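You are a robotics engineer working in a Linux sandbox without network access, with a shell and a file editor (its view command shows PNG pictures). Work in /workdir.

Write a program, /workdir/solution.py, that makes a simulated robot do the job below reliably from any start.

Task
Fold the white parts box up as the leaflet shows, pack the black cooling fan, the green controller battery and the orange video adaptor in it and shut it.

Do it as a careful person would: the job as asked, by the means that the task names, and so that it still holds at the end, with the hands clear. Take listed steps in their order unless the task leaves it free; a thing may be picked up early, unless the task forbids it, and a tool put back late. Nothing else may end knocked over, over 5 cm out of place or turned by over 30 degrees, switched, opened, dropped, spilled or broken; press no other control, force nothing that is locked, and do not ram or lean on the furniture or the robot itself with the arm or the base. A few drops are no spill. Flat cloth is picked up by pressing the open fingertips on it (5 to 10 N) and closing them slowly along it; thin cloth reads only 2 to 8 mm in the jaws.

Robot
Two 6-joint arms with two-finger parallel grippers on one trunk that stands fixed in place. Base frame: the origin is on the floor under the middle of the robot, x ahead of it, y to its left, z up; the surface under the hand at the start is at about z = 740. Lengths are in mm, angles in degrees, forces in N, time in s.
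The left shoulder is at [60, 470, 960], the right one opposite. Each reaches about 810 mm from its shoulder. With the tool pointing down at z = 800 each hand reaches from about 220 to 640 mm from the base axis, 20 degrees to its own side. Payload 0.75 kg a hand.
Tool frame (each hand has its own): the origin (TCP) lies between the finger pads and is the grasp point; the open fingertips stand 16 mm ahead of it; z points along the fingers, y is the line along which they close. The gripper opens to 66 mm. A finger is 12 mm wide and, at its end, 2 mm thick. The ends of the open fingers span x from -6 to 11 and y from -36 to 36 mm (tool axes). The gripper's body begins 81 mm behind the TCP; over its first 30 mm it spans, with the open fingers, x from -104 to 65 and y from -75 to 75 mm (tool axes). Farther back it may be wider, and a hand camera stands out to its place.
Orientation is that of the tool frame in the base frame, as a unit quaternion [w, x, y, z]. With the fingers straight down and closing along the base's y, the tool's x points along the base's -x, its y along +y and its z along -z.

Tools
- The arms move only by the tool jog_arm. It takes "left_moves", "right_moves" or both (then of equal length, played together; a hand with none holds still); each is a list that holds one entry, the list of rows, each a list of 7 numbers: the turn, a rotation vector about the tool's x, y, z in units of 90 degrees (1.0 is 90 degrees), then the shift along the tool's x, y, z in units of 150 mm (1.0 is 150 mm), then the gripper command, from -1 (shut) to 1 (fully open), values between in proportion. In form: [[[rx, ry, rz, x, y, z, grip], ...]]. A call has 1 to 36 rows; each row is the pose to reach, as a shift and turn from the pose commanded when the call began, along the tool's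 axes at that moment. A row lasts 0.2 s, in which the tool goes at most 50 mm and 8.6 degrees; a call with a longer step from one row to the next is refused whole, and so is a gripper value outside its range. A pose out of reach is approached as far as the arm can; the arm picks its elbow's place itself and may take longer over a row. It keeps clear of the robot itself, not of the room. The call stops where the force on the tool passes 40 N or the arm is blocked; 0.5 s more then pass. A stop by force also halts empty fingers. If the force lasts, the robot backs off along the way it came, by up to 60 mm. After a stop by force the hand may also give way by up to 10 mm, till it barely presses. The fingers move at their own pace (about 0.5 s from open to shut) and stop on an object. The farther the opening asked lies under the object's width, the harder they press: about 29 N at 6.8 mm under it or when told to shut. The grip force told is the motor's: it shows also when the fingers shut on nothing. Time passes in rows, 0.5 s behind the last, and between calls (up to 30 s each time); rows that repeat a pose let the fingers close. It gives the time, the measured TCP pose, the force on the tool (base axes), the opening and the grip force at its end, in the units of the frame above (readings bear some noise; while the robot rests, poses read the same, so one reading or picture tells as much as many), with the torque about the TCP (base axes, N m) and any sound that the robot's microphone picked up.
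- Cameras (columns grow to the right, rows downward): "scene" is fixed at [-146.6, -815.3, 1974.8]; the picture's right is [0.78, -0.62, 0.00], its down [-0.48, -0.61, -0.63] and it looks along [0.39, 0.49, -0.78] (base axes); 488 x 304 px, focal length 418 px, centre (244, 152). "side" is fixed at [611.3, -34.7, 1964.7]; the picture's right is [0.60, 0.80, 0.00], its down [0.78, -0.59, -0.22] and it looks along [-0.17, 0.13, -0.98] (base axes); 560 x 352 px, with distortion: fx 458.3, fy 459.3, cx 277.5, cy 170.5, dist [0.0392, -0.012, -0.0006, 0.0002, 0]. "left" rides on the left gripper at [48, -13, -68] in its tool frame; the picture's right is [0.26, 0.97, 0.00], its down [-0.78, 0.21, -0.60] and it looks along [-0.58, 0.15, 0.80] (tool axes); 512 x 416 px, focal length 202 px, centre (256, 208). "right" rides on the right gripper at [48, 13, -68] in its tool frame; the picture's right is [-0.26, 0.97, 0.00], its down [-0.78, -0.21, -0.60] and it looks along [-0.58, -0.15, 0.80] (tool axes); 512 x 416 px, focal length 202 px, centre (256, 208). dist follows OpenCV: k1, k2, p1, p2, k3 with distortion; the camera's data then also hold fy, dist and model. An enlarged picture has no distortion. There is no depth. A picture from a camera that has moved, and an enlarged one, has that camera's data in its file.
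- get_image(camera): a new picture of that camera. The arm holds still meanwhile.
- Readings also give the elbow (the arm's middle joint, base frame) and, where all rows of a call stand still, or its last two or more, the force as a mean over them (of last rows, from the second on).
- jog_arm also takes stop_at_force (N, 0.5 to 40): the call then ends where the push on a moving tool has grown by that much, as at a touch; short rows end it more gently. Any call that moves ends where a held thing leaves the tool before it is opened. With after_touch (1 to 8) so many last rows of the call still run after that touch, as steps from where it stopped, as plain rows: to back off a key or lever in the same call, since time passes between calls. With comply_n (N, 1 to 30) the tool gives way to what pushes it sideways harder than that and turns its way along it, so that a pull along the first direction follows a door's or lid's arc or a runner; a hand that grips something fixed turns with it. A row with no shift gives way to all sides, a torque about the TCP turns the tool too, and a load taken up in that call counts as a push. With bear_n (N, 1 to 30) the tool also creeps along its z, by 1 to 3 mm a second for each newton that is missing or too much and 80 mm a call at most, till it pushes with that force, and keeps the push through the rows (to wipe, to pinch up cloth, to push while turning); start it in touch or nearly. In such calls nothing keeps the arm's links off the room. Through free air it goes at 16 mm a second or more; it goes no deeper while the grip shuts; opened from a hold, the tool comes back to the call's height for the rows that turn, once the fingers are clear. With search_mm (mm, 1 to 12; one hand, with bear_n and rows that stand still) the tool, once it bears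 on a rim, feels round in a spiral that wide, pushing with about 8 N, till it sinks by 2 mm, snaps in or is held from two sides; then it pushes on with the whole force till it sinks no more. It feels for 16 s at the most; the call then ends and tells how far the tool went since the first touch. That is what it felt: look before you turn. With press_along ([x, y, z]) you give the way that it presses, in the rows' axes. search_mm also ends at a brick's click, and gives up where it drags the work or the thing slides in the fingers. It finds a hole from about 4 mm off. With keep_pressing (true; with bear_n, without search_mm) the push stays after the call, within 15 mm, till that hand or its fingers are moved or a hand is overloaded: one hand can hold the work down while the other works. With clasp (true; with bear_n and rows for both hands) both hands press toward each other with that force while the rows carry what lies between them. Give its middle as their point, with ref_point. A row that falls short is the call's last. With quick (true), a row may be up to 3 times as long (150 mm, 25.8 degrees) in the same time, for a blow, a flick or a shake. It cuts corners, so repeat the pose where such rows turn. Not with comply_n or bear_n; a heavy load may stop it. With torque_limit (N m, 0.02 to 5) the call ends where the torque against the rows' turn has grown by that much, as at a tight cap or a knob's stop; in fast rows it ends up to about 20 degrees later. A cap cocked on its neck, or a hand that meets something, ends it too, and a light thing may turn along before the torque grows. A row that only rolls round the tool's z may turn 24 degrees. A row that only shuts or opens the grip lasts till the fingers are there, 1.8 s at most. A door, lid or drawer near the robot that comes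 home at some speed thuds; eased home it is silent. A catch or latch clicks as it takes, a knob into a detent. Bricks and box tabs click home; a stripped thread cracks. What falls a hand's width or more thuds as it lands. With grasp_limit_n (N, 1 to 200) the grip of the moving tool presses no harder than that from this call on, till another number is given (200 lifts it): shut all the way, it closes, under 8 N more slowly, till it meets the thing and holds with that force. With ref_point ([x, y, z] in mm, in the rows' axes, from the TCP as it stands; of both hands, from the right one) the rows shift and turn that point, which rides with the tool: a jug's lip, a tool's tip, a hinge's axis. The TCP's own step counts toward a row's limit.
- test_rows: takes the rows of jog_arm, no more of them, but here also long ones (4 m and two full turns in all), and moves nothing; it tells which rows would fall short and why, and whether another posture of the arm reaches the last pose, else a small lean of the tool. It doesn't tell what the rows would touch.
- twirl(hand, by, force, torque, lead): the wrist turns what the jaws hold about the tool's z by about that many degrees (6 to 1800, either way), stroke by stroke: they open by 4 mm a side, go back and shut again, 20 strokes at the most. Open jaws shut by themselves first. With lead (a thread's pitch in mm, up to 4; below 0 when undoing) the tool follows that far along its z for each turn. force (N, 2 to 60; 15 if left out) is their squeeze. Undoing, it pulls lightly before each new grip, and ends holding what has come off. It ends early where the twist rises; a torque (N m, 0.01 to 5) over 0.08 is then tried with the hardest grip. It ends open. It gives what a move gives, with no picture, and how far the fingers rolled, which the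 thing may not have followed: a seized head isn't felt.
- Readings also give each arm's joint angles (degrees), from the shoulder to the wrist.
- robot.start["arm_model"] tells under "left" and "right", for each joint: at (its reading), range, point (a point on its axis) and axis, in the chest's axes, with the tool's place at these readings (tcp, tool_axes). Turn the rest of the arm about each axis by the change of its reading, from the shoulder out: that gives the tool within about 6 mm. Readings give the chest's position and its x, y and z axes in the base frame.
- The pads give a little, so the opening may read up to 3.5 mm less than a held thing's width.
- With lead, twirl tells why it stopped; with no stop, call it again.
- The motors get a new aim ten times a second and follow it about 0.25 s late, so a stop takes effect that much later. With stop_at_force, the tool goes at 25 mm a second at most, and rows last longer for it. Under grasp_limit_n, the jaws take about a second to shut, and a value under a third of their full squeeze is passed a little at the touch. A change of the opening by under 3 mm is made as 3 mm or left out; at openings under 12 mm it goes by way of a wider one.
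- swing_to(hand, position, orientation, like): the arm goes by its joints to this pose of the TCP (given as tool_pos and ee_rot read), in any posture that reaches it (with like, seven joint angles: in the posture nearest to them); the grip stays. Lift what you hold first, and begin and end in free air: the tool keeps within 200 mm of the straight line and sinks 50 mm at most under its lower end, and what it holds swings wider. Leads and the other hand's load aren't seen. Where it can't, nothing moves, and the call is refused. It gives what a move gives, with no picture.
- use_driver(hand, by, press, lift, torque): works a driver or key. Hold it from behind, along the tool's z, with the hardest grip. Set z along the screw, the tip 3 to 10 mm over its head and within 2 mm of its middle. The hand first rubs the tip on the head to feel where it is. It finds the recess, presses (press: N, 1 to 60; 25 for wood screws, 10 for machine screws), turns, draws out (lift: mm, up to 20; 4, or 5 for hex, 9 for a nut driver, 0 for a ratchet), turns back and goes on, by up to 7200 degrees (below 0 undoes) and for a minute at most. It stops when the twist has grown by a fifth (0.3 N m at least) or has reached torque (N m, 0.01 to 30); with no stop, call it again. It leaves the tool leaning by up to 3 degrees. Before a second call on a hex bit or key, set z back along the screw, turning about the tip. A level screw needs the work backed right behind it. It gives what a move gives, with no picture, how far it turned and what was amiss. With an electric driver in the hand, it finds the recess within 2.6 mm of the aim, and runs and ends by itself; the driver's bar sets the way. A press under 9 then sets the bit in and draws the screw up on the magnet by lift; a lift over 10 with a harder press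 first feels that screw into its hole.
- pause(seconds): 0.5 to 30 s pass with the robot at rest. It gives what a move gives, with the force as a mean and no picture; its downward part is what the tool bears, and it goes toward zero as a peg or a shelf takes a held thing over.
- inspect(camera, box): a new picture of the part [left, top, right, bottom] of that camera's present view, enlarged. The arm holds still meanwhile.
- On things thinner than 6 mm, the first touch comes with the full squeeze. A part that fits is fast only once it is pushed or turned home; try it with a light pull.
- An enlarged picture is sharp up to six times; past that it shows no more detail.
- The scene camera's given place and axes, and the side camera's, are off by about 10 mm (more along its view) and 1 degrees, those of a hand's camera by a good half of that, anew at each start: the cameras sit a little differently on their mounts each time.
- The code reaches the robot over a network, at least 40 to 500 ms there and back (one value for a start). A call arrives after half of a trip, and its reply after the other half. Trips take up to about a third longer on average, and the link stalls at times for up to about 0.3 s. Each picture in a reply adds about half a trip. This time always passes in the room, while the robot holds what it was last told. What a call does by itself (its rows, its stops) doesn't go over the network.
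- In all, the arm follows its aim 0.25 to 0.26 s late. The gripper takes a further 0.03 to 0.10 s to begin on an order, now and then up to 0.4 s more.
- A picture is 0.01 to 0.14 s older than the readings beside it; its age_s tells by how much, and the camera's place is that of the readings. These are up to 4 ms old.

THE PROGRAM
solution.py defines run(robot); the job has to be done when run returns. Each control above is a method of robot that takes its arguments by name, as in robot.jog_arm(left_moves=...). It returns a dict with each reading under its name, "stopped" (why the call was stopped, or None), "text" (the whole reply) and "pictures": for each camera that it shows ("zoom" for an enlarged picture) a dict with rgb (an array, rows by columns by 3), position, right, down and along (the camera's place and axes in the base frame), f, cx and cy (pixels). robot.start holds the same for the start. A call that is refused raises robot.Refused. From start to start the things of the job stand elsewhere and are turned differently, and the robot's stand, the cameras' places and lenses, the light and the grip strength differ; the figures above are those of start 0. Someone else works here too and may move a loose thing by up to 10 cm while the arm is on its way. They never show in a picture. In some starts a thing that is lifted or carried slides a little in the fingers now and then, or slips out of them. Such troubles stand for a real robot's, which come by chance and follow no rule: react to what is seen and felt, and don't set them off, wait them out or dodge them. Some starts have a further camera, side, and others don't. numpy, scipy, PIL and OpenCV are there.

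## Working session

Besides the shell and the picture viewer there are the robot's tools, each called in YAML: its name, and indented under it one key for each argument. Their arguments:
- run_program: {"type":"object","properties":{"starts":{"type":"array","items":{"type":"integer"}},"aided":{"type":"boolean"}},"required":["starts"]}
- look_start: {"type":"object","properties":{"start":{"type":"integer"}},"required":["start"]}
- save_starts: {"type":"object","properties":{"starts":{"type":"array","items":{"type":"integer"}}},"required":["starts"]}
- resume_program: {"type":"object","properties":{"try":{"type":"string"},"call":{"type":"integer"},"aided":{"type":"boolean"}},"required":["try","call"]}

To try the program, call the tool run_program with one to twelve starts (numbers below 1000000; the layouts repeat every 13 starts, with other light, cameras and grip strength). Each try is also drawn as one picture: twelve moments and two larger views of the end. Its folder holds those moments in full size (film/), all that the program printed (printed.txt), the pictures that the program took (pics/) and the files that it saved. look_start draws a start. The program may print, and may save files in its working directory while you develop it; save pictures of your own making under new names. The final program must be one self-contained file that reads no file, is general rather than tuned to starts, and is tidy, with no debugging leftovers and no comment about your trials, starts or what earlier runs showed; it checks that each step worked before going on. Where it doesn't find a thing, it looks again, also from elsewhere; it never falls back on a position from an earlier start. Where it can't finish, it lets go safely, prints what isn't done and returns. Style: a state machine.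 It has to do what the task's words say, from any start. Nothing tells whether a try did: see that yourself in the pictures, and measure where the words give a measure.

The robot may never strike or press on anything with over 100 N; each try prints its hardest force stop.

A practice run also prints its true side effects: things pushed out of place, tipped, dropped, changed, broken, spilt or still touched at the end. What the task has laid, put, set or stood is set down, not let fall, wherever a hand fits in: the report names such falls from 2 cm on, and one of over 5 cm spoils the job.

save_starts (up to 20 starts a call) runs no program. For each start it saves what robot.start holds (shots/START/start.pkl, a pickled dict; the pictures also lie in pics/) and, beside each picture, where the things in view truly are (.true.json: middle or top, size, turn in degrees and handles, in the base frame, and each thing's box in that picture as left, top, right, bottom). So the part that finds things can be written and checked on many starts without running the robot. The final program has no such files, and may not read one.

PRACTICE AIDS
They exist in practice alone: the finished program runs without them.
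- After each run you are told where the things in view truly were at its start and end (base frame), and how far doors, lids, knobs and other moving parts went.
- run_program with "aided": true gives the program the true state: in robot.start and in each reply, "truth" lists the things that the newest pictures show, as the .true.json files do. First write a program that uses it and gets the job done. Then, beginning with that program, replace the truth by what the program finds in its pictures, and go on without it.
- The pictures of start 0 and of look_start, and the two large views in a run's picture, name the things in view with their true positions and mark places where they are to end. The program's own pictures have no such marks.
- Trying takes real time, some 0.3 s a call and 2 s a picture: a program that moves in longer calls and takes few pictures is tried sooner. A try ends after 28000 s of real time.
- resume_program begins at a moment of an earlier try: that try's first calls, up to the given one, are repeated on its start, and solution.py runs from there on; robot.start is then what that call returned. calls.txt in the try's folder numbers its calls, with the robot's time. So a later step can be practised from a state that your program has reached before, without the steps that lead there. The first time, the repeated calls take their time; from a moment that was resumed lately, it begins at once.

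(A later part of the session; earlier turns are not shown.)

```bash
cd /workdir; cat src/g_fold.py; cat src/m_main.py
```

```text
# ---------------------------------------------------------------- folding at a crease that lies on the table

INNER, OUTER = -1, 1        # the finger toward the middle of the box, and the other one
FLARE = 0.08                # a finger's inner face leans outward by this slope
CRANK = 42.0                # the most that the hand leans over the box
DRAW = 0.25
STEEP = 32.0                # from this angle on, a flap's edge slides up a closing finger
LENGTHS = {'side+': 44.5, 'side-': 44.5, 'wing+': 37.1, 'wing-': 37.1, 'flap': 36.5,
           'front': 45.1, 'top': 6.7, 'inner': 42.6}


class Crease:
    """A crease that lies on the table, as a frame to work in: outward from it, and height. A positive tilt leans the
    hand over the box."""

    def __init__(self, box, name, hand=1, aside=0.0):
        _, crease, way, _ = PANELS[name]
        self.box, self.name, self.hand = box, name, hand
        self.angle = max(0, box.folded(name))
        self.room = 3.5 if name == 'inner' and self.angle < 50 else 27.0 if self.angle < 50 else LENGTHS[name]
        self.out = box.axes @ (*way, 0)
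        self.origin = box.at(*crease) + np.cross(Z, self.out) * aside

    def at(self, out, height):
        return self.origin + self.out * out + Z * height

    def axes(self, tilt):
        return frame(self.out * sin(tilt) - Z * cos(tilt), self.hand * (self.out * cos(tilt) + Z * sin(tilt)))

    def finger(self, which, opening):
        return TIP + Y * self.hand * which * opening / 2

    def pose(self, which, place, tilt, opening):
        """The hand's pose that has the tip of that finger at the place."""
        return place + self.axes(tilt) @ (TIP - self.finger(which, opening)), self.axes(tilt)

    def profile(self, angle):
        """The outer face of what hangs on the crease, folded by that angle: points (outward, height)."""
        riders = {name: self.box.angle[name] for name in ('top', 'inner') if self.name == 'front'}
        start, heading, points = vec(0, CARD / 2), 0.0, []
        for name, bend in {self.name: angle, **riders}.items():
            heading += bend
            way, face = vec(cos(heading), sin(heading)), vec(sin(heading), -cos(heading)) * CARD / 2
            points += [start + face + way * length for length in np.linspace(0, LENGTHS[name], 90)]
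            start = start + way * LENGTHS[name]
        return np.array(points)

    def seen_by_hand(self, angle, inside, tilt):
        """With the inner fingertip on the card so far inside the crease: for each point of the profile the opening
        at which the outer finger meets it, and how far up that finger."""
        points = self.profile(angle) - (-inside, CARD)
        up = points @ (-sin(tilt), cos(tilt))
        return points @ (cos(tilt), sin(tilt)) - FLARE * np.maximum(up, 0), up

    def opening(self, angle, inside, tilt):
        across, up = self.seen_by_hand(angle, inside, tilt)
        return across[up >= min(0, up.max() - 1)].max()

    def rolling(self, inside, tilt, most):
        """The angles, tilts and openings by which the flap goes up without sliding on the outer finger."""
        across, up = self.seen_by_hand(self.angle, inside, tilt)
        point, tilts = across.argmax(), np.arange(tilt, most + 0.1, 0.5)
        steps = []
        for angle in np.arange(self.angle, 180, 2.0):
            seen = np.array([self.seen_by_hand(angle, inside, now) for now in tilts])[:, :, point]
            best = np.abs(seen[:, 1] - up[point]).argmin()
            steps.append((angle, tilts[best], seen[best, 0]))
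            if best == len(tilts) - 1 or angle - tilts[best] > 70:
                break
        return np.array(steps)


def flap_job(rig, name):
    def poses(hand):
        crease = Crease(Box(0, 0, 0), name, hand)
        steps = ((18, 95, 0, OPEN), (18, 0, -5, OPEN), (18, 0, CRANK / 2, OPEN), (18, 0, CRANK, 55), (27, 0, CRANK, 15))
        return in_box_axes(crease.pose(INNER, crease.at(-inside, height), *rest) for inside, height, *rest in steps)

    return [[Way(arm, hand, poses(hand)) for arm in rig.arms for hand in (1, -1)]]


def heel(tilt):
    """How high a fingertip's inner edge stands when the finger leans on the card by that tilt."""
    return Z * 2.6 * (max(tilt, 0) / 45) ** 2.6


def come_down(rig, arm, crease, out, height, tilt, opening):
    """Brings the outer fingertip down to that place from above the flap."""
    above = crease.profile(crease.angle)[:, 1].max() + 14
    rig.play(Path(arm).to(*crease.pose(OUTER, crease.at(out, above), tilt, opening), grip=opening)
             .to(*crease.pose(OUTER, crease.at(out, height), tilt, opening), speed=70))


def land_level(rig, arm, crease):
    """Sets the open fingers down, one on the card and one just over the table outside its edge, and levels them by
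    touch. Gives the hand's tilt."""
    inner, outer, level = crease.finger(INNER, OPEN), crease.finger(OUTER, OPEN), -np.degrees(CARD / OPEN)
    profile = crease.profile(crease.angle)
    out = profile[:, 0].max() + 4
    come_down(rig, arm, crease, out, 6, level - 2, OPEN)
    if crease.name == 'front':
        out = (profile[:, 0] - FLARE * profile[:, 1]).max()
        rig.go(arm, *crease.pose(OUTER, crease.at(out - 1, 6), level - 2, OPEN), rows=2)
    rig.play(Path(arm).by(-6 * Z, speed=25).to(push=-14 * Z).wait(0.2))
    table = arm.at(outer)[2] - TABLE
    rig.play(Path(arm).to(*crease.pose(OUTER, crease.at(out, table + 2.3), level + 2, OPEN), rows=3).wait(0.2))
    card = arm.at(inner)[2] - TABLE
    tilt = np.degrees((table + 0.2 - card) / OPEN)
    for _ in range(3):
        rig.play(Path(arm).to(*crease.pose(INNER, crease.at(out - OPEN, card), tilt, OPEN), rows=2))
        gap = arm.at(outer)[2] - arm.at(inner)[2] + card - table
        if abs(gap - 0.15) < 0.2:
            break
        tilt -= np.degrees((gap - 0.15) / OPEN)
    rig.note('level', table, card - CARD, 'gap', gap)
    if crease.name == 'inner':
        opening = LENGTHS['inner'] + crease.room
        tilt *= OPEN / opening
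        rig.play(Path(arm).to(grip=OPEN - 8).to(*crease.pose(INNER, crease.at(-crease.room, card), tilt, opening), grip=opening,
                                                 push=-9 * Z, rows=6).wait(0.4))
        rig.log('drawn', arm); rig.slip(arm, crease)
    return tilt


def land(rig, arm, crease):
    """Sets the hand down astride the raised flap, its inner finger on the card. The outer finger nudges the flap
    first, which lines the box up with the hand. Gives how far inside the crease the inner finger stands."""
    profile = crease.profile(crease.angle)
    edge = (profile[:, 0] - FLARE * profile[:, 1]).max() + 0.3
    opening = min(OPEN, edge + crease.room)
    come_down(rig, arm, crease, profile[:, 0].max() + 7, CARD + 3, 0, min(OPEN, opening + 20))
    rig.play(Path(arm).to(*crease.pose(OUTER, crease.at(edge - 4, CARD + 3), 0, opening), grip=opening, rows=4))
    crease.origin += crease.out * ((arm.at(crease.finger(OUTER, opening)) - crease.origin) @ crease.out - edge)
    rig.log('nudged', arm); rig.slip(arm, crease)
    rig.play(Path(arm).to(*crease.pose(OUTER, crease.at(edge, CARD), 0, opening), rows=2).to(push=-14 * Z))
    rig.play(Path(arm).by(Z * np.clip((arm.at() - arm.goal())[2], -2, 2)))
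    return opening - edge


def bearing(crease, tilt):
    """The push on the pinning finger. A leaning finger slips, so the hand then draws the box inward too, and the
    table's friction holds it against the other finger."""
    return -(18 + tilt / 8) * (Z + crease.out * np.clip(tilt / 50, 0, 0.1 if crease.name == 'inner' else DRAW))


def let_go(rig, arm, crease):
    """Lets the flap spring back against the opening hand, and lifts the hand off."""
    first, tilt = arm.opening, np.degrees(np.arcsin(arm.axes[:, 2] @ crease.out))
    pin = arm.at(crease.finger(INNER, first)) - heel(tilt)
    path = Path(arm).to(grip=first).to(*crease.pose(INNER, pin + heel(tilt), tilt, first), push=-8 * Z)
    for share in np.linspace(0, 1, 7)[1:]:
        now, opening = tilt + (min(tilt, 15) - tilt) * share, first + (OPEN - first) * min(1, 1.3 * share)
        path.to(*crease.pose(INNER, pin + heel(now), now, opening), grip=opening)
    rig.play(path.by(Z * 75, push=np.zeros(3)), grasp_limit_n=200)
    rig.log('released', arm)


def scoop(rig, arm, crease, squeeze, seconds):
    """Lifts a flap that lies low: one finger pins the card, and the other takes the flap's edge up by friction as
    the hand leans over."""
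    tilt = 0.0
    if crease.angle < 9:
        tilt = land_level(rig, arm, crease)
    else:
        land(rig, arm, crease)
    pinning = crease.finger(INNER, arm.grip)
    rig.play(Path(arm).to(push=bearing(crease, 0)).to(grip=0), grasp_limit_n=squeeze)
    rig.log('closed', arm)
    if crease.name == 'front':
        crease.box.angle['inner'] = max(crease.box.angle['inner'], 88 - crease.box.angle['top'])
    inside = arm.opening + 1 - crease.opening(crease.angle, 0, -3)
    if inside > 0:
        pin = arm.at(crease.finger(INNER, arm.opening))
        pin[2], path = arm.goal(pinning)[2], Path(arm)
        steps = crease.rolling(inside, tilt, CRANK)
        for now in np.linspace(tilt, steps[-1, 1], int((steps[-1, 1] - tilt) / 4) + 2)[1:]:
            opening = np.interp(now, steps[:, 1], steps[:, 2])
            path.to(*crease.pose(INNER, pin + heel(now), now, opening), push=bearing(crease, now))
        rig.play(path.wait(seconds))
        rig.note('planned', steps[-1], 'inside', inside); rig.slip(arm, crease)
        rig.log('cranked', arm)
    let_go(rig, arm, crease)


def fold_over(rig, arm, crease, goal, most, seconds):
    """Folds a flap that stands well off the table on to the goal: one finger pins the card, and the other closes on
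    the flap while the hand leans over, to that tilt at most. It leans early, so that it pushes far from the crease."""
    inside = land(rig, arm, crease)
    pin, path = arm.goal(crease.finger(INNER, arm.grip)), Path(arm).to(push=bearing(crease, 0))
    for angle in np.linspace(crease.angle, goal, int((goal - crease.angle) / 5) + 4):
        tilt = np.interp(angle - min(goal, most + 78), (-55, 0), (0, most))
        opening = crease.opening(angle, inside, tilt)
        path.to(*crease.pose(INNER, pin + heel(tilt), tilt, opening), grip=opening - 1.5, push=bearing(crease, tilt))
    with contextlib.suppress(Stopped):
        rig.play(path.wait(0.6))
    rig.note('planned', goal, 'inside', inside, 'w', opening)
    rig.log('folded', arm); rig.slip(arm, crease)
    rig.pause(seconds)
    let_go(rig, arm, crease)


def fold_flap(rig, name, goal, lean, later):
    """One stroke toward folding a flap so far that it rests where it should; tells whether it went to the goal."""
    (arm, hand, *_), = stage(rig, flap_job(rig, name), later)
    rig.park(rig.other(arm))
    crease = Crease(rig.box, name, hand)
    hover(rig, arm, crease.at(10, 95), crease.axes(0))
    crease = Crease(rig.box.placed(*rig.box.place), name, hand)
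    rig.log(f'--- {name} {arm.name} {hand} at {crease.angle:.0f}')
    whole = crease.angle >= (50 if goal > 110 else STEEP)
    highest = 0.66 * goal + 6 if whole else 76
    rig.doubts = {name: (max(0, crease.angle - 20), highest + 20 * (name == 'inner')), **({'inner': rig.box.folded('inner') + vec(-8, 10)} if name == 'front' else {})}
    if crease.angle < STEEP:
        scoop(rig, arm, crease, *((11, 1) if crease.angle < 9 else (8, 4)))
    else:
        fold_over(rig, arm, crease, *((goal, lean, 2) if whole else (105, 24, 1)))
    if name == 'inner':
        rig.box.angle['top'] = 39.0 if whole else crease.angle / 7
    rig.box.fold(name, highest - 18 if crease.angle >= STEEP else crease.angle + 20)
    survey(rig, arm)
    return whole


# ---------------------------------------------------------------- the job

# Card springs back, so each crease is folded well past where it has to rest.
# name: the least angle at rest, the angle that it is folded to, the most that the hand leans for that
FOLDS = {
    'side+': (81, 149, CRANK), 'side-': (81, 149, CRANK),
    'front ear+': (74, 149, None), 'front ear-': (74, 149, None),
    'back ear+': (80, 153, None), 'back ear-': (80, 153, None),
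    'inner': (76, 149, CRANK), 'front': (45, 93, 34),
    'wing+': (84, 148, CRANK), 'wing-': (84, 148, CRANK), 'flap': (50, 105, 24),
}
EARS = ('back ear+', 'front ear+', 'front ear-', 'back ear-')
MOST_MISHAPS = 14


class Job:
    """The state machine. Each state checks its part of the job, takes one step if that is not done, and gives the
    state that comes next."""

    def __init__(self, robot):
        self.rig, self.state, self.mishaps = Rig(robot), self.calibrate, 0
        self.tries, self.whole_folds, self.unsettled = collections.Counter(), collections.Counter(), False

    def count(self, what, most):
        self.tries[what] += 1
        if self.tries[what] > most:
            raise Hopeless(f'{what} did not work in {most} tries')

    def crease(self, *names):
        """Takes one step at one of these creases; tells whether they all rest as they should."""
        rig = self.rig
        names = [name for name in names if rig.box.folded(name) < FOLDS[name][0] - 2 * self.whole_folds[name]]
        if not names:
            return True
        jobs = {name: (ear_job if name in EARS else flap_job)(rig, name) for name in names}
        if not any(ways_here(rig, job, 3) for job in jobs.values()):
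            stage(rig, [[way for part, in jobs.values() for way in part]], jobs.values())
        name = max(names, key=lambda name: (bool(ways_here(rig, jobs[name], 3)), bool(ways_here(rig, jobs[name])),
                                            rig.box.folded(name)))
        (_, goal, lean), later = FOLDS[name], [jobs[other] for other in names if other != name]
        self.count(f'folding the {name}', 14)
        if name in EARS:
            tuck_ear(rig, name, goal + min(2, self.whole_folds[name]), later)
            self.whole_folds[name] += rig.box.folded(name) > 50
        else:
            self.whole_folds[name] += fold_flap(rig, name, goal + 3 * min(2, self.whole_folds[name]), lean, later)
        return False

    def calibrate(self):
        """getting its bearings"""
        self.count('finding the flat box', 3)
        calibrate(self.rig)
        return self.find_things

    def find_things(self):
        """finding the things to pack"""
        for name in THINGS:
            if name not in self.rig.items:
                self.count(f'finding the {name}', 3)
                find_thing(self.rig, name)
        return self.gather

    def gather(self):
        """bringing the things within reach"""
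        for item in sorted(self.rig.items.values(), key=lambda item: item.middle[1]):
            if not any(grip.lean <= MOST_LEAN for grip, _ in grips(self.rig, item, [self.rig.right])):
                self.count(f'moving the {item.name}', 5)
                clear_away(self.rig, item.name)
                return self.gather
        return self.fold_sides

    def fold_sides(self):
        """folding the sides up"""
        return self.tuck_ears if self.crease(*SIDES) else self.fold_sides

    def tuck_ears(self):
        """folding the ears in"""
        if min(self.rig.box.angle[name] for name in SIDES) < 55:
            return self.fold_sides
        return self.crease_inner if self.crease(*EARS) else self.tuck_ears

    def crease_inner(self):
        """creasing the inner wall"""
        return self.fold_front if self.rig.box.angle['front'] > 10 or self.crease('inner') else self.crease_inner

    def fold_front(self):
        """folding the front wall up"""
        return self.roll_in if self.crease('front') else self.fold_front

    def roll_in(self):
        """rolling the inner wall in"""
        if self.rig.box.folded('inner') > 165 and (self.rig.clicks >= 2 or self.tries['rolling the wall in'] > 2):
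            return self.fold_lid_flaps
        self.count('rolling the wall in', 6)
        roll_wall(self.rig)
        return self.roll_in

    def fold_lid_flaps(self):
        """folding the lid's wings and flap in"""
        done = self.crease('back ear+', 'back ear-') and self.crease('wing+', 'wing-') and self.crease('flap')
        return self.raise_back if done else self.fold_lid_flaps

    def raise_back(self):
        """folding the back wall up"""
        if self.rig.box.angle['back'] > 28:
            return self.pack
        self.count('raising the back wall', 5)
        raise_back(self.rig, [pack_job(self.rig), shut_job(self.rig)])
        return self.raise_back

    def pack(self):
        """packing the things"""
        rig = self.rig
        waiting = [item for item in rig.items.values() if not in_its_place(item, rig.box)
                   and not (item.inside(rig.box) and self.tries[f'packing the {item.name}'] > 2)]
        if not waiting:
            return self.shut
        item = min(waiting, key=lambda item: (not item.inside(rig.box), list(THINGS).index(item.name)))
        self.count(f'packing the {item.name}', 8)
        stage(rig, pack_job(rig), [shut_job(rig)])
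        pack(rig, item.name)
        return self.pack

    def shut(self):
        """shutting the lid"""
        if lid_turn(self.rig.box) > 175:
            return None
        self.count('shutting the lid', 4)
        shut_lid(self.rig)
        return self.shut

    def settle(self):
        """Lets go, takes the hands away, and looks at what has become of the box."""
        rig = self.rig
        withdraw(rig)
        if self.state == self.roll_in and rig.clicks >= 2:
            rig.box, rig.doubts = rig.box.rolled(), {}
        if self.state not in (self.calibrate, self.find_things):
            arm = rig.left if rig.box.middle[1] > 0 else rig.right
            rig.park(rig.other(arm))
            survey(rig, arm)

    def step(self):
        try:
            if self.unsettled:
                self.settle()
                self.unsettled = False
            self.state = self.state()
        except Hopeless:
            raise
        except Failed as failure:
            self.rig.note('MISHAP', failure)
            self.unsettled, self.mishaps = True, self.mishaps + 1
            if self.mishaps > MOST_MISHAPS:
                raise Hopeless(failure)


def withdraw(rig):
    """Opens and lifts the hands that are down at their work; one that holds the box down goes last."""
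    for arm in sorted(rig.arms, key=lambda arm: bool(np.any(arm.push)) and arm.grip == 0):
        if arm.at()[2] < TABLE + 75 or np.any(arm.push):
            rig.restate(arm)
            arm.stay()
            path = Path(arm).to(grip=arm.opening + 14).wait(0.6).by(Z * 25 - arm.axes[:, 2] * 15, grip=OPEN, speed=40)
            rig.play(path.by(Z * 50, speed=80), grasp_limit_n=200)


def run(robot):
    job = Job(robot)
    try:
        while job.state:
            job.step()
    except Hopeless as reason:
        print(f'Not done: stopped while {job.state.__doc__}: {reason}')
    with contextlib.suppress(Failed):
        withdraw(job.rig)
        for arm in job.rig.arms:
            job.rig.park(arm)
```

```bash
cd /workdir; cat src/d_arm.py; cat src/x_dev.py; cat tmp/s.sh; cat dev/r3.py
```

```text
# ---------------------------------------------------------------- the arms

TIP = vec(2, 0, 16)                                 # between the fingertips, in the tool's axes
OPEN = 66.0
STIFFNESS = vec(65, 265, 255, 85, 150, 30)          # of each joint, N m per radian
SAG = vec(0, 0.137, 0.11, 0.6, 0.3, 0)              # degrees per N m of the arm's weight
FRICTION = vec(0.09, 0.29, 0.24, 0.18, 0.22, 0.2)   # degrees, without load
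MOST_FELT = 30.0                                    # force and friction together stay well under the robot's stop
STAND_FRONT, STAND_TOP, BASE_RADIUS = 187.0, 840.0, 120.0
TABLE_END = 475.0
GUARD = np.array([(0, 0, -19, 35), (0, 32, -73, 32), (0, -32, -73, 32), (-75, 0, -113, 29)])    # kept off the robot


def hand_spheres(side, opening):
    """The hand as spheres (x, y, z, radius) in the tool's axes: the fingers first."""
    spheres = [(x, k * (opening / 2 + y), z, r) for k in (-1, 1)
               for x, y, z, r in ((2, 1, 12, 4), (2, 4, 2, 6), (1, 8, -12, 9), (0, 14, -30, 13), (-3, 21, -55, 19))]
    spheres += [(x, y, -103, 22) for x in (-12, 8) for y in (-55, -28, 0, 28, 55)]
    spheres += [(-50, 0, -120, 20), (-80, 0, -108, 28), (53, -13 * side, -75, 16), (35, -8 * side, -98, 10),
                (0, 0, -140, 30), (0, 0, -175, 30)]
    return np.array(spheres, float)


def gap(a, b):
    return (np.linalg.norm(a[:, None, :3] - b[:, :3], axis=2) - a[:, None, 3] - b[:, 3]).min()


class Arm:
    """One arm: what it reads, where it truly is, and what it has been told."""

    def __init__(self, name, start):
        self.name, self.side = name, 1 if name == 'left' else -1
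        self.chain = self.true = Chain(start['arm_model'][name], np.array(start['chest position']))
        self.read(start)
        view = View(start['pictures'][name])
        self.mount = (view.place - self.reading[0]) @ self.reading[1], self.reading[1].T @ view.axes
        self.sightings, self.error, self.open_view = [], np.zeros(18), view
        self.grip, self.heading, self.command = float(np.clip(self.opening, 0, OPEN)), np.zeros(6), self.reading
        self.stay()

    def read(self, reply):
        self.reading = np.array(reply[self.name + '_tool_pos']), from_quat(reply[self.name + '_ee_rot'])
        self.q = self.chain.solve(*self.reading, np.array(reply[self.name + '_joint angles'])[Chain.JOINTS])[0]
        self.force = np.array(reply[self.name + '_force'])
        self.opening, self.squeeze = reply[self.name + '_opening'], reply[self.name + '_grasp_force']

    def stay(self):
        """Takes the measured pose as the commanded one."""
        self.goal_q, self.push, self.trim = self.q.copy(), np.zeros(3), np.zeros(6)

    def at(self, point=TIP):
        p, R = self.true.pose(self.q)
        return p + R @ point

    @property
    def axes(self):
        return self.true.pose(self.q)[1]

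    def goal(self, point=TIP):
        p, R = self.true.pose(self.goal_q)
        return p + R @ point

    @property
    def goal_axes(self):
        return self.true.pose(self.goal_q)[1]

    def camera(self, q, chain=None):
        p, R = (chain or self.true).pose(q)
        return p + R @ self.mount[0], R @ self.mount[1]

    def foreseen(self, q):
        """A view from that posture, which tells where things would show and what the open fingers would hide."""
        view = copy.copy(self.open_view)
        view.place, view.axes = self.camera(q)
        return view

    def spheres(self, q, opening=OPEN):
        p, R, joints, _ = self.true.links(q)
        hand = hand_spheres(self.side, opening)
        links = [(*(joints[a] + (joints[b] - joints[a]) * t), r)
                 for a, b, r in ((1, 2, 38), (2, 4, 33)) for t in np.linspace(0.2, 1, 8)]
        return np.vstack([np.c_[hand[:, :3] @ R.T + p, hand[:, 3]], links])

    def posture(self, tip, R):
        """The joint angles that reach this pose with room to spare, or None."""
        q = self.true.estimate(tip - R @ TIP, R)
        if self.true.margin(q) > 0:
            q, miss = self.true.solve(tip - R @ TIP, R, q)
            if miss < 0.1 and self.true.margin(q) > 1.5 and q[4] > 5:
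                return q
        return None

    def give(self, q):
        """By how many degrees each joint gives for a newton at the fingertips, along each axis of the room."""
        p, R, joints, axes = self.true.links(q)
        return np.degrees(np.cross(axes, p + R @ TIP - joints) / 1000 / STIFFNESS[:, None])

    def sag(self, q):
        """By how many degrees each joint gives under the arm's weight."""
        p, R, joints, axes = self.true.links(q)
        masses = ((0.69, joints[2], 2), (0.58, joints[4], 4), (0.8, p - 110 * R[:, 2], 6))
        return SAG * 9.81e-3 * sum(mass * np.cross(axes, point - joints)[:, 2] * (np.arange(6) < count)
                                   for mass, point, count in masses)

    def aim(self, q, push):
        """The joint command that brings the soft arm to q and makes it push with that force."""
        self.heading = np.clip(self.heading + (q - self.goal_q) / 0.08, -1, 1)
        self.goal_q, self.push = q, push
        axes, give = self.true.links(q)[3], self.give(q)
        sag, bend = self.sag(q), give @ push
        rub = (FRICTION + np.abs(0.5 * sag + 0.2 * bend)) * self.heading
        if np.any(push):
            wrench = np.c_[give, np.degrees(axes / STIFFNESS[:, None]) * 0.1]
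            felt = push + np.linalg.solve(wrench.T @ wrench + 1e-5 * np.eye(6), wrench.T @ rub)[:3]
            along = felt @ unit(push)
            rub -= give @ unit(push) * max(0, along - np.sqrt(max(MOST_FELT ** 2 - felt @ felt + along ** 2, 200)))
        return q + sag + bend + rub + self.trim


class Path:
    """Rows of a fifth of a second for one arm, from its present goal on."""

    def __init__(self, arm):
        self.arm, self.rows = arm, []
        self.q, self.grip, self.push = arm.goal_q, arm.grip, arm.push

    def to(self, place=None, axes=None, grip=None, push=None, point=TIP, speed=120, turn=30, rows=1):
        """Takes that point of the tool straight to the place, while the tool turns to the axes."""
        p, R = self.arm.true.pose(self.q)
        start, first_grip, first_push = p + R @ point, self.grip, self.push
        shift = np.zeros(3) if place is None else place - start
        spin = np.zeros(3) if axes is None else rotvec(R.T @ axes)
        self.grip = first_grip if grip is None else float(np.clip(grip, 0, OPEN))
        self.push = first_push if push is None else np.asarray(push, float)
        count = max(rows, int(np.ceil(max(np.linalg.norm(shift) / speed, np.linalg.norm(spin) / turn,
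                                          np.linalg.norm(self.push - first_push) / 40) * 5 - 1e-3)))
        for share in np.arange(1, count + 1) / count:
            now = R @ from_rotvec(spin * share)
            self.q, miss = self.arm.true.solve(start + shift * share - now @ point, now, self.q)
            if miss > 1 or self.arm.true.margin(self.q) < 0.5:
                raise Unreachable(f'the {self.arm.name} arm cannot reach {np.round(start + shift * share)}')
            self.rows.append((self.q, first_grip + (self.grip - first_grip) * share,
                              first_push + (self.push - first_push) * share))
        return self

    def swing(self, goal):
        """Goes to these joint angles, all joints together."""
        shares = np.linspace(0, 1, 41)
        poses = [self.arm.true.pose(self.q + (goal - self.q) * share) for share in shares]
        steps = [max(np.linalg.norm(p1 - p0) / 40, np.linalg.norm(rotvec(R0.T @ R1)) / 7.8, np.abs(goal - self.q).max() / 560)
                 for (p0, R0), (p1, R1) in zip(poses, poses[1:])]
        lengths = np.r_[0, np.cumsum(steps)]
        for share in np.interp(np.linspace(0, lengths[-1], int(lengths[-1]) + 2)[1:], lengths, shares):
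            self.rows.append((self.q + (goal - self.q) * share, self.grip, self.push))
        self.q = self.rows[-1][0]
        return self

    def by(self, shift, **options):
        p, R = self.arm.true.pose(self.q)
        return self.to(p + R @ TIP + shift, **options)

    def wait(self, seconds):
        return self.to(rows=int(round(seconds * 5)))


class Rig:
    """Both arms and the cameras."""

    def __init__(self, robot):
        self.robot, self.random = robot, np.random.default_rng(0)
        self.box, self.doubts, self.items, self.clicks = Box(440, 120, 0), {}, {}, 0
        self.caution = 0.0          # more room to plan for, once the robot has found a pose out of reach
        self.far_limit = 620.0      # what stands at the back of the table begins beyond this
        self.left, self.right = self.arms = Arm('left', robot.start), Arm('right', robot.start)
        for arm in self.arms:
            self.restate(arm)

    def other(self, arm):
        return self.right if arm is self.left else self.left

    def call(self, tool, **arguments):
        try:
            reply = getattr(self.robot, tool)(**arguments)
        except self.robot.Refused as refusal:
            raise Failed(f'{tool} was refused: {refusal}')
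        self.clicks += sum(heard.count('click') for heard in re.findall('heard:(.*)', reply['text']))
        if 'left_tool_pos' in reply:
            for arm in self.arms:
                arm.read(reply)
        return reply

    def play(self, path, **options):
        """Plays the path. What shifts between the jaws as the card folds is no reason to stop."""
        arm, waiting = path.arm, list(path.rows)
        if not np.any(arm.push) and np.linalg.norm(arm.at() - arm.goal()) > 15:
            self.note('RESTATED', arm.at() - arm.goal())
            self.restate(arm)
        while waiting:
            (p0, R0), rows = arm.command, []
            for q, arm.grip, push in waiting[:36]:
                p, R = arm.chain.pose(arm.aim(q, push))
                spin = rotvec(arm.command[1].T @ R)
                R = arm.command[1] @ from_rotvec(spin * min(1, 8.5 / (np.linalg.norm(spin) + 1e-9)))
                p = arm.command[0] + (p - arm.command[0]) * min(1, 49 / (np.linalg.norm(p - arm.command[0]) + 1e-9))
                arm.command = p, R
                rows.append([*(rotvec(R0.T @ R) / 90).tolist(), *((p - p0) @ R0 / 150).tolist(), arm.grip / 33 - 1])
            reply = self.call('jog_arm', **{arm.name + '_moves': [rows]}, **options)
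            shifted = re.search(r'in row (\d+).*held thing left', reply['stopped'] or '')
            short = max(map(float, re.findall(r'short by ([\d.]+) mm', reply['text'])), default=0)
            if reply['stopped']:
                self.restate(self.other(arm))
                self.go(self.other(arm))
            if reply['stopped'] or 'out of reach' in reply['text']:
                self.restate(arm)
            if reply['stopped'] and not shifted:
                arm.stay()
                raise Stopped(reply['stopped'])
            if short > 8:
                arm.stay()
                self.caution = min(self.caution + 5, 15)
                raise Failed('a pose was out of reach')
            waiting = waiting[max(1, int(shifted[1]) - 1) if shifted else 36:]

    def restate(self, arm):
        """Makes the commanded pose known again: the rows of a move count from it, and no reading tells it."""
        arm.command = arm.chain.pose(arm.q + arm.sag(arm.q))
        self.call('swing_to', hand=arm.name, position=arm.command[0].tolist(), orientation=to_quat(arm.command[1]),
                  like=np.insert(arm.q, 2, 0).tolist())

    def go(self, arm, place=None, axes=None, **options):
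        self.play(Path(arm).to(place, axes, **options))

    def insist(self, arm, tolerance=1.2, most=12.0):
        """Commands the soft arm beyond its goal, by no more than so many millimetres, till it truly stands there."""
        for _ in range(4):
            if np.linalg.norm(arm.at() - arm.goal()) < tolerance:
                return True
            arm.trim = arm.trim + 0.7 * (arm.goal_q - arm.q)
            p, R = arm.true.pose(arm.goal_q + arm.trim)
            arm.trim *= min(1, most / np.linalg.norm(p + R @ TIP - arm.goal()))
            self.go(arm, rows=2)
        return np.linalg.norm(arm.at() - arm.goal()) < 2 * tolerance

    def pause(self, seconds):
        self.call('pause', seconds=seconds)

    def picture(self, camera):
        return self.call('get_image', camera=camera)['pictures'][camera]

    def view(self, arm):
        picture = self.picture(arm.name)
        return View(picture, *arm.camera(arm.q))

    def room_gap(self, arm, p, R):
        """How far the hand, in each of these poses, keeps from the stand, the arm's own base and the leaflet."""
        spheres, shoulder = np.r_[GUARD, hand_spheres(arm.side, 40)[10:]], arm.true.points[1]
        x, y, z = np.moveaxis(p[..., None, :] + spheres[:, :3] @ np.swapaxes(R, -1, -2), -1, 0)
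        robot = np.minimum(np.hypot(np.maximum(x - STAND_FRONT, 0), np.maximum(z - STAND_TOP, 0)),
                           np.hypot(x - shoulder[0], y - shoulder[1]) - BASE_RADIUS) - spheres[:, 3]
        leaflet = self.far_limit + 0.35 * (z - TABLE) - x - spheres[:, 3]
        return np.minimum(robot.min(-1) - 6, leaflet[..., len(GUARD):].min(-1))

    def clearance(self, arm, q, things, opening=None):
        """How far the arm keeps from the room, the things on the table and the other arm."""
        spheres, other = arm.spheres(q, opening or arm.grip), self.other(arm)
        hand = spheres[:-16]
        return min((hand[:, 2] - hand[:, 3]).min() - TABLE - 18, self.room_gap(arm, *arm.true.pose(q)),
                   gap(spheres, other.spheres(other.goal_q, other.grip)) - 15, gap(hand, things))

    def travel(self, arm, q):
        """Goes through free air to these joint angles, by way of higher poses where the direct way is not clear."""
        things = self.box.spheres()
        need = min(15, self.clearance(arm, arm.goal_q, things) - 2, self.clearance(arm, q, things) - 2)

        def raised(start, lift):
            p, R = arm.true.pose(start)
            toward = unit((arm.true.points[1] - p) * (1, 1, 0)) if p[0] > 400 else np.zeros(3)
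            return arm.true.solve(p + lift * (Z + toward / 3), R, start)[0]

        for up, down in ((0, 0), (70, 0), (0, 70), (70, 70), (150, 70), (70, 150), (150, 150), (230, 230)):
            route = [arm.goal_q] + [raised(arm.goal_q, up)] * bool(up) + [raised(q, down)] * bool(down) + [q]
            if all(arm.true.margin(b) > 1 and self.clearance(arm, a + (b - a) * share, things) >= need
                   for a, b in zip(route, route[1:]) for share in np.linspace(0, 1, 2 + int(np.abs(b - a).max() / 5))):
                path, arm.trim = Path(arm), np.zeros(6)
                for stop in route[1:]:
                    path.swing(stop)
                return self.play(path)
        raise Unreachable(f'the {arm.name} arm has no clear way')

    def reach(self, arm, tip, axes):
        q = arm.posture(tip, axes)
        if q is None:
            raise Unreachable(f'the {arm.name} arm cannot reach {np.round(tip)}')
        self.travel(arm, q)

    def park(self, arm):
        spot = vec(320, 520 * arm.side, TABLE + 270)
        if np.linalg.norm(arm.goal() - spot) > 15:
            self.reach(arm, spot, frame(-Z, Y))

    def open(self, arm):
        if arm.grip < OPEN:
            self.play(Path(arm).to(grip=OPEN).wait(0.4), grasp_limit_n=200)

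import pickle, time, os, sys, traceback, io
np.set_printoptions(precision=1, suppress=True, linewidth=250)
TRUE={'side+':'right side','side-':'left side','front ear+':'right front ear','front ear-':'left front ear','back ear+':'right back ear','back ear-':'left back ear','front':'front wall','top':'wall top','inner':'inner wall','back':'back wall','lid':'lid','wing+':'right lid wing','wing-':'left lid wing','flap':'lid flap'}
NAMES={'fan':'black cooling fan','battery':'green controller battery','adaptor':'orange video adaptor'}
HELP=False
_call=Rig.call
def _dev_call(rig, tool, **k):
    r=_call(rig, tool, **k)
    if not hasattr(rig,'truth'): rig.truth={}; rig.fresh=set(); rig.calls=0
    rig.calls+=1; rig.t=r.get('time_s',getattr(rig,'t',0)); rig.fresh=set()
    for t in r.get('truth',[]):
        n=t['name'].replace('white parts box ',''); rig.truth[n]=t; rig.fresh.add(n)
    for l in r['text'].split('\n'):
        if 'sound' in l or 'heard' in l or 'click' in l or 'thud' in l or 'short' in l or 'stopped in' in l: _write(f'   !! #{rig.calls} '+re.sub('the commanded pose.*|, approached as far as the arm can|\\(the readings.*','',l)[:130]+f" F{rig.left.force} {rig.right.force}")
    rest=[l for l in r['text'].split('\n') if not re.match(r'(time_s|left_|right_|chest|truth)',l) and len(l)<400]
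    if tool!='get_image': open('texts.txt','a').write(f'#{rig.calls} '+' | '.join(rest)[:400]+'\n')
    return r
Rig.call=_dev_call
def _write(m): open('log.txt','a').write(m+'\n')
def _note(rig,*a): _write(f"{getattr(rig,'t',0):.0f}s "+' '.join(f'{x:.1f}' if isinstance(x,float) else str(x) for x in a))
Rig.note=_note
def _log(rig,tag,arm=None):
    b=rig.truth.get('white parts box',{'centre':[*rig.box.middle],'yaw':rig.box.yaw}); ang={k:round(rig.truth[v]['now']) for k,v in TRUE.items() if v in rig.fresh and abs(rig.truth[v]['now'])>1.5}
    last=getattr(rig,'shown',{}); ch={k:v for k,v in ang.items() if abs(last.get(k,0)-v)>1}; rig.shown={**last,**ch}
    m=f"#{rig.calls} {tag}: {[int(v) for v in b['centre']]} {b['yaw']:.0f}"+(f" t{b['tilt']}" if b.get('tilt') else '')+' '+' '.join(f'{k}={v}' for k,v in ch.items())
    if arm: m+=f" | {arm.name[0]} e{arm.at()-arm.goal()} F{np.round(arm.force).astype(int)} w{arm.opening} g{arm.squeeze}"
    if arm and np.any(rig.other(arm).push): o=rig.other(arm); m+=f" || e{o.at()-o.goal()} F{np.round(o.force).astype(int)}"
    rig.note(m)
Rig.log=_log
def aided(rig): return 'white parts box' in rig.truth and rig.box.place[0]!=440
def true_box(rig):
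    t=rig.truth['white parts box']; v=vec(*t['centre'][:2],t['yaw'])
    if not hasattr(rig,'shift'): rig.shift=rig.box.place-v; rig.shift[2]=wrap(rig.shift[2])
    b=rig.box.placed(*(v+rig.shift))
    for k,n in TRUE.items():
        if n in rig.truth: b.angle[k]=rig.truth[n]['now']
    return b
def _slip(rig,arm,c):
    if aided(rig): n=Crease(true_box(rig),c.name,c.hand); a=arm.at(c.finger(INNER,arm.opening)); rig.note('      A inside',-(a-n.origin)@n.out,'z',a[2]-TABLE,'tilt',np.degrees(np.arcsin(arm.axes[:,2]@n.out)))
Rig.slip=_slip
_view=Rig.view
def _dev_view(rig,arm):
    v=_view(rig,arm); v.call=rig.calls; RIG[:]=[rig]; return v
Rig.view=_dev_view; RIG=[]
def keep(rig,v,**k):
    b=true_box(rig) if aided(rig) else rig.box
    pickle.dump(dict(rgb=v.rgb,f=v.focal,cx=v.centre[0]+.5,cy=v.centre[1]+.5,position=v.place,right=v.axes[:,0],down=v.axes[:,1],along=v.axes[:,2],box=tuple(b.place),angle=b.angle,**k),open(f'v{v.call:04d}.pkl','wb'))
_fit_box=fit_box; _recognise=recognise_box
def report(F,view,box,doubts,wide):
    rig=RIG[0]; b=F.box; m=f"  see #{view.call}{'' if wide else ' hov'} n{F.count} {F.share:.2f} "; un=[n for n in doubts if not F.shows(n)]
    ok=F.count>(90 if wide else 50) and F.share>(0.72 if wide else 0.66) and not un
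    if wide: keep(rig,view,guess=(tuple(box.place),dict(box.angle)),doubts=dict(doubts),search=(28,9))
    if not aided(rig): rig.note(m,b.place,*[f'{n}={b.folded(n):.0f}' for n in doubts],'' if ok else f'REJECTED {un}'); return F
    t=true_box(rig); d=t.local(b.middle)[:2]; dy=wrap(b.yaw-t.yaw); da={n:b.folded(n)-t.folded(n) for n in CREASES if n!='top' and not t.covered(n)}
    off=np.linalg.norm(d)>5 or abs(dy)>2.5 or (wide and max(map(abs,da.values()))>9)
    rig.note(m+f'd{d} {dy:.1f}',*[f'{n}={t.folded(n):.0f}{v:+.0f}' for n,v in da.items() if n in doubts or (wide and abs(v)>4)],'WRONG' if off and ok else '' if ok else f'REJECTED {un}')
    if off and ok and HELP: F.box=t
    return F
def fit_box(view,box,doubts,shift,turn):
    F=_fit_box(view,box,doubts,shift,turn); return F if shift else report(F,view,box,doubts,False)
def recognise_box(view,box,doubts): return report(_recognise(view,box,doubts),view,box,doubts,True)
_note_items=note_items
def note_items(rig,view):
    names=_note_items(rig,view); s=''
    for n in names:
        it=rig.items[n]
        if NAMES[n] in rig.truth and hasattr(rig,'shift'):
            t=rig.truth[NAMES[n]]; e=np.linalg.norm(it.middle[:2]-t['centre'][:2]-rig.shift[:2]); s+=f" {n} {e:.0f}/{wrap(it.yaw-t['yaw'],it.symmetry):.0f}"+(' BADITEM' if e>12 else '')
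        else: s+=f' {n} {it.middle[:2]} {it.yaw:.0f}'
    if sys._getframe(1).f_code.co_name!='survey' or 'BAD' in s: rig.note(f'  items #{view.call}'+s); keep(rig,view,items={n:rig.truth.get(v) for n,v in NAMES.items()},shift=getattr(rig,'shift',None))
    return names
_slide=slide_box
def slide_box(rig,hold,place): rig.log(f"--- slide {hold.arm.name} {'pinch' if hold.how is None else 'push'} {hold.poses[0][0]} to {place}"); _slide(rig,hold,place)
_calibrate=calibrate
def calibrate(rig):
    st=rig.robot.start; f='/workdir/cal/'+'_'.join(f'{v:.0f}' for v in st['left_tool_pos']+st['right_tool_pos'])+f"_{int(st['pictures']['scene']['rgb'].mean())}.pkl"
    if CACHE and os.path.exists(f):
        d=pickle.load(open(f,'rb')); rig.box=Box(*d['box']); rig.far_limit=d['far']
        for arm in rig.arms: arm.error,arm.mount=d[arm.name]; arm.true=arm.chain.corrected(arm.error)
        for arm in reversed(rig.arms): rig.park(arm)
    else:
        _calibrate(rig); pickle.dump(dict(box=tuple(rig.box.place),far=rig.far_limit,**{a.name:(a.error,a.mount) for a in rig.arms}),open(f,'wb'))
    rig.picture('scene')
    if aided(rig): true_box(rig); rig.note('shift',rig.shift)
CACHE=True
class _P(pickle.Pickler):
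    def persistent_id(s,o):
        if o is s.robot: return 'robot'
        if isinstance(o,type) and globals().get(o.__name__) is o and o.__name__ in('Rig','Arm','Chain','Box','Item','View','Job'): return o.__name__
class _U(pickle.Unpickler):
    def persistent_load(s,n): return s.robot if n=='robot' else globals()[n]
def save_job(job):
    f=open(f'job{job.rig.calls:04d}.pkl','wb'); p=_P(f); p.robot=job.rig.robot; views=[a.open_view for a in job.rig.arms]
    for a in job.rig.arms: a.open_view=None
    p.dump({**job.__dict__,'state':job.state.__name__}); f.close()
    for a,v in zip(job.rig.arms,views): a.open_view=v
    if not os.path.exists('open.pkl'): f=open('open.pkl','wb'); p=_P(f); p.robot=job.rig.robot; p.dump(views); f.close()
def load_job(robot,path):
    u=_U(open(path,'rb')); u.robot=robot; job=Job.__new__(Job); job.__dict__.update(u.load()); job.state=getattr(job,job.state)
    u=_U(open(os.path.dirname(path)+'/open.pkl','rb')); u.robot=robot
    for a,v in zip(job.rig.arms,u.load()): a.open_view=v; a.read(robot.start)
    return job
_step=Job.step; _init=Job.__init__; RESUME={}; UNTIL=None; LIMIT=3600; MISHAPS=6
def _dev_step(job):
    if job.state.__name__==UNTIL or job.rig.t>LIMIT or job.mishaps>MISHAPS: raise Hopeless('dev stop')
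    save_job(job); job.rig.note(f'STATE {job.state.__name__} #{job.rig.calls} cpu {time.process_time():.0f}')
    try: _step(job)
    except Failed: raise
    except Exception: _write('CRASH '+traceback.format_exc()); job.unsettled=True; job.mishaps+=2
def _dev_init(job,robot):
    for path in RESUME:
        old=load_job(robot,f'/workdir/runs/{path}.pkl')
        if len(RESUME)==1 or abs(old.rig.t-robot.start['time_s'])<60:
            job.__dict__.update(old.__dict__); job.state=getattr(job,old.state.__name__); job.unsettled=True; job.mishaps=0; job.tries.clear()
            for a in job.rig.arms: a.stay(); job.rig.restate(a)
            return
    _init(job,robot)
Job.step=_dev_step; Job.__init__=_dev_init
#!/bin/bash
# s.sh run start from to [extra exclude pattern]: log between these times, shortened
cd /workdir; awk -v a=$3 -v b=$4 '{ if ($1 ~ /^[0-9]+s$/) t=$1+0; if (t>=a && t<=b) print }' runs/$1_start$2/log.txt | grep -v -E "STATE|A inside|released|nudged|planned|drawn|level|items|closed|left the tool|${5:-zzzz}" | sed -e 's/  */ /g; s/\[ /[/g; s/front ear/fe/g; s/back ear/be/g; s/, 74[012]\]/]/; s/REJECTED/REJ/' | cut -c1-${W:-170}
LIMIT=2150; MISHAPS=3
_count=Job.count
def _c(job,what,most): _count(job,what,min(most,3) if 'rolling' in what or 'raising' in what else min(most,2) if 'shutting' in what else min(most,8))
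Job.count=_c
```

```bash
cd /workdir; cat src/b_box.py; ls runs | tail -20; ls runs/098_start0 | head -30
```

```text
# ---------------------------------------------------------------- the box

CARD = 2.8


def mirrored(outline):
    return [(-u, v) for u, v in reversed(outline)]


def symmetric(outline):
    return outline + mirrored(outline)


SIDE = [(86.5, -73.2), (131, -73.2), (131, 73.2), (86.5, 73.2)]
FRONT_EAR = [(89, -73.2), (89, -131.3), (119, -131.3), (129, -113), (129, -73.2)]
BACK_EAR = [(129, 73.2), (129, 106.5), (118, 125.6), (89, 125.6), (89, 73.2)]
WING = [(81.7, 127), (91, 130.7), (100, 138.8), (111, 153), (118.8, 169), (118.8, 244), (81.7, 257.3)]
SLOT = [(29.7, -72.5), (29.7, -67.5), (66.5, -67.5), (66.5, -72.5)]

# The flat blank in the floor's axes (u across, v toward the lid).
# name: the panel it hangs on, the middle of the crease, the way from there onto it, the outline
PANELS = {
    'floor': (None, (0, 0), (0, 1), symmetric([(86.5, -76.6), (86.5, 76.6)])),
    'side+': ('floor', (86.5, 0), (1, 0), SIDE),
    'side-': ('floor', (-86.5, 0), (-1, 0), mirrored(SIDE)),
    'front ear+': ('side+', (109, -73.2), (0, -1), FRONT_EAR),
    'front ear-': ('side-', (-109, -73.2), (0, -1), mirrored(FRONT_EAR)),
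    'back ear+': ('side+', (109, 73.2), (0, 1), BACK_EAR),
    'back ear-': ('side-', (-109, 73.2), (0, 1), mirrored(BACK_EAR)),
    'front': ('floor', (0, -76.6), (0, -1), symmetric([(86.5, -121.7), (86.5, -76.6)])),
    'top': ('front', (0, -121.7), (0, -1), symmetric([(83.5, -128.4), (83.5, -121.7)])),
    'inner': ('top', (0, -128.4), (0, -1),
              symmetric([(31, -171), (31.5, -174), (64, -174), (64.5, -171), (80.4, -171), (83.5, -128.4)])),
    'back': ('floor', (0, 76.6), (0, 1), symmetric([(86, 76.6), (86, 121.7)])),
    'lid': ('back', (0, 121.7), (0, 1), symmetric([(81.7, 121.7), (81.7, 264.8)])),
    'wing+': ('lid', (81.7, 203), (1, 0), WING),
    'wing-': ('lid', (-81.7, 203), (-1, 0), mirrored(WING)),
    'flap': ('lid', (0, 264.8), (0, 1), symmetric([(77, 264.8), (65.5, 301.3)])),
}


def ancestry(name):
    return [name] + ancestry(PANELS[name][0]) if name else []


def outline_samples(name, step=4.0):
    """Points along a panel's outline: place, outward normal, and whether the card is cut there."""
    shapes = [np.float32(panel[3]) for panel in PANELS.values()]
    _, crease, way, outline = PANELS[name]
    rows = []
    for loop in [outline] + ([SLOT, mirrored(SLOT)] if name == 'floor' else []):
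        for a, b in zip(np.array(loop, float), np.roll(loop, -1, axis=0)):
            normal, count = unit(b - a)[::-1] * (1, -1), int(np.linalg.norm(b - a) // step)
            for point in a + (b - a) * (np.arange(count)[:, None] + 0.5) / count:
                beyond = tuple(map(float, point + normal / 2))
                cut = loop is not outline or not any(cv2.pointPolygonTest(s, beyond, False) > 0 for s in shapes)
                if cut or abs(np.dot(point - crease, way)) < 0.1:
                    rows.append([*point, CARD / 2, *normal, 0, cut])
    rows = np.array(rows)
    return rows[:, :3], rows[:, 3:6], rows[:, 6] > 0


def convex(outline):
    """The outward normals of an outline's convex hull, and how far out each side lies."""
    hull = cv2.convexHull(np.float32(outline))[:, 0]
    normals = unit(np.roll(hull, -1, axis=0) - hull)[:, ::-1] * (1, -1)
    return normals, (hull * normals).sum(1)


SAMPLES = {name: outline_samples(name) for name in PANELS}
HULLS = {name: convex(panel[3]) for name, panel in PANELS.items()}
CREASES, SIDES = list(PANELS)[1:], ('side+', 'side-')
CARRIED = {name: [other for other in PANELS if name in ancestry(other)] for name in PANELS}


class Box:
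    """Where the box lies and how far each crease is folded."""

    def __init__(self, x, y, yaw):
        self.middle, self.yaw = vec(x, y, TABLE), yaw
        self.angle = {name: 0.0 for name in PANELS}

    @property
    def axes(self):
        return rot(Z, self.yaw)

    @property
    def place(self):
        return vec(*self.middle[:2], self.yaw)

    def at(self, u, v, height=0.0):
        return self.middle + self.axes @ (u, v, height)

    def local(self, point):
        return (point - self.middle) @ self.axes

    def placed(self, x, y, yaw):
        new = Box(x, y, yaw)
        new.angle = dict(self.angle)
        return new

    def rolled(self):
        """The box with its front wall rolled in."""
        new = self.placed(*self.place)
        new.angle.update(dict.fromkeys((*SIDES, 'front ear+', 'front ear-', 'front'), 89.0), top=80.0, inner=98.0)
        return new

    def folded(self, name):
        """A crease's angle. The two creases of the wall's narrow top count as one, the inner wall's."""
        return self.angle[name] + self.angle['top'] * (name == 'inner')

    def fold(self, name, angle):
        self.angle[name] = angle - self.angle['top'] * (name == 'inner')

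    def covered(self, name):
        """Whether the panel is a front ear that the raised wall hides too much to go by."""
        return name.startswith('front ear') and self.angle['front'] > 25

    def frames(self):
        """For each panel, the turn and shift that take its flat coordinates into the room."""
        frames = {'floor': (self.axes, self.middle)}
        for name, (parent, crease, way, _) in list(PANELS.items())[1:]:
            turn, pivot = rot(np.cross((*way, 0), Z), self.angle[name]), vec(*crease, CARD / 2)
            R, t = frames[parent]
            frames[name] = R @ turn, R @ (pivot - turn @ pivot) + t
        return frames

    def spheres(self):
        """The box's outlines as spheres, to keep clear of."""
        points = np.vstack([SAMPLES[name][0][::4] @ R.T + t for name, (R, t) in self.frames().items()])
        return np.c_[points, np.full(len(points), 6.0)]

    def hides(self, eye, points):
        """Which of the points the card hides from the eye."""
        hidden = np.zeros(len(points), bool)
        for name, (R, t) in self.frames().items():
            start, ends = (eye - t) @ R - Z * CARD / 2, (points - t) @ R - Z * CARD / 2
            behind = ends[:, 2] * np.sign(start[2]) < -0.6 * CARD
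            hits = start[:2] + (ends[behind] - start)[:, :2] * (start[2] / (start[2] - ends[behind, 2:]))
            hidden[behind] |= (hits @ HULLS[name][0].T - HULLS[name][1]).max(1) < 1.5
        return hidden

    def edges(self, eye, names=PANELS):
        """The edges of these panels that show from the eye: points, tangents, the way to the darker side, whether
        that way is certain, and the panel of each."""
        parts, frames = [], self.frames()
        for name in names:
            (points, normals, cut), (R, t) = SAMPLES[name], frames[name]
            points, normals = points @ R.T + t, normals @ R.T
            inside, parent = np.sign(R[:, 2] @ (eye - points[0])), frames[PANELS[name][0] or name][0]
            corner = min(inside, np.sign(parent[:, 2] @ (eye - points[~cut].mean(0)))) if not cut.all() else inside
            face, bend = R[:, 2] * inside, np.tan(np.radians(min(self.angle[name], 100) / 2))
            rim_shows = cut & (((eye - points) * normals).sum(1) > 0)
            on_table = cut & (points[:, 2] < TABLE + 2 * CARD) & (abs(face[2]) > 0.98)
            tangents, panel = np.cross(face, normals), np.full(len(cut), name, object)
            near = points + np.where(cut[:, None], face, R[:, 2] * corner - normals * bend * max(corner, -0.4)) * CARD / 2
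            columns = near, tangents, np.where(rim_shows[:, None], normals - face, normals), rim_shows | on_table, panel
            parts.append([column[cut | (self.angle[name] > 35)] for column in columns])
            wide = rim_shows & ((unit(eye - points) * normals).sum(1) > 0.45) & (points[:, 2] > TABLE + 2 * CARD)
            columns = points - face * CARD / 2, tangents, face + 0 * normals, wide, panel
            parts.append([column[wide] for column in columns])
        columns = [np.concatenate(column) for column in zip(*parts)]
        shown = ~self.hides(eye, columns[0]) & ~np.isin(columns[4], [name for name in names if self.covered(name)])
        return [column[shown] for column in columns]

    def turning(self, points, owners):
        """For each crease: how far these points, which lie on those panels, move for a degree of folding."""
        frames, moves = self.frames(), []
        for name in CREASES:
            (_, crease, way, _), (R, t) = PANELS[name], frames[PANELS[name][0]]
            swing = np.cross(R @ np.cross((*way, 0), Z), points - (R @ (*crease, CARD / 2) + t))
            moves.append(np.radians(swing) * np.isin(owners, CARRIED[name])[:, None])
        return np.array(moves)


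# ---------------------------------------------------------------- the things to pack

HEIGHT = 16.0
THINGS = {  # name: length, width, place in the box (u, v)
    'battery': (54, 34, (-30, 31)),
    'adaptor': (52, 32, (31, 31)),
    'fan': (50, 50, (-8, -28)),
}


class Item:
    """A thing to pack, with its length along the yaw."""

    def __init__(self, name, x, y, yaw, floor=0.0):
        self.name, self.middle, self.yaw = name, vec(x, y, TABLE + floor), yaw
        self.length, self.width, self.slot = THINGS[name]
        self.symmetry = 90 if self.length == self.width else 180

    def corners(self):
        half = vec(self.length, self.width) / 2
        points = [(*((half - cut) * signs), z) for signs in itertools.product((-1, 1), repeat=2)
                  for cut in ((0, 2.5), (2.5, 0)) for z in (0, HEIGHT)]
        return self.middle + points @ rot(Z, self.yaw).T

    def spheres(self):
        spots = itertools.product(*(np.linspace(8 - size / 2, size / 2 - 8, 4) for size in (self.length, self.width)))
        return np.array([(*(self.middle + rot(Z, self.yaw) @ (*spot, HEIGHT / 2)), 9.0) for spot in spots])

    def inside(self, box):
        return bool(np.all(np.abs(box.local(self.middle)[:2]) < (75, 62)))
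097_start1
097_start10
097_start2
097_start3
097_start4
097_start6
097_start7
097_start9
098_start0
098_start10
098_start11
098_start12
098_start2
098_start3
098_start4
098_start5
098_start6
098_start7
098_start8
098_start9
calls.txt
film
film.png
job0002.pkl
job0005.pkl
job0007.pkl
job0018.pkl
job0029.pkl
job0042.pkl
job0053.pkl
job0064.pkl
job0075.pkl
job0086.pkl
job0095.pkl
job0103.pkl
job0112.pkl
job0135.pkl
job0145.pkl
job0157.pkl
job0168.pkl
job0179.pkl
job0190.pkl
job0201.pkl
job0213.pkl
job0226.pkl
job0237.pkl
job0282.pkl
job0354.pkl
job0373.pkl
job0381.pkl
```

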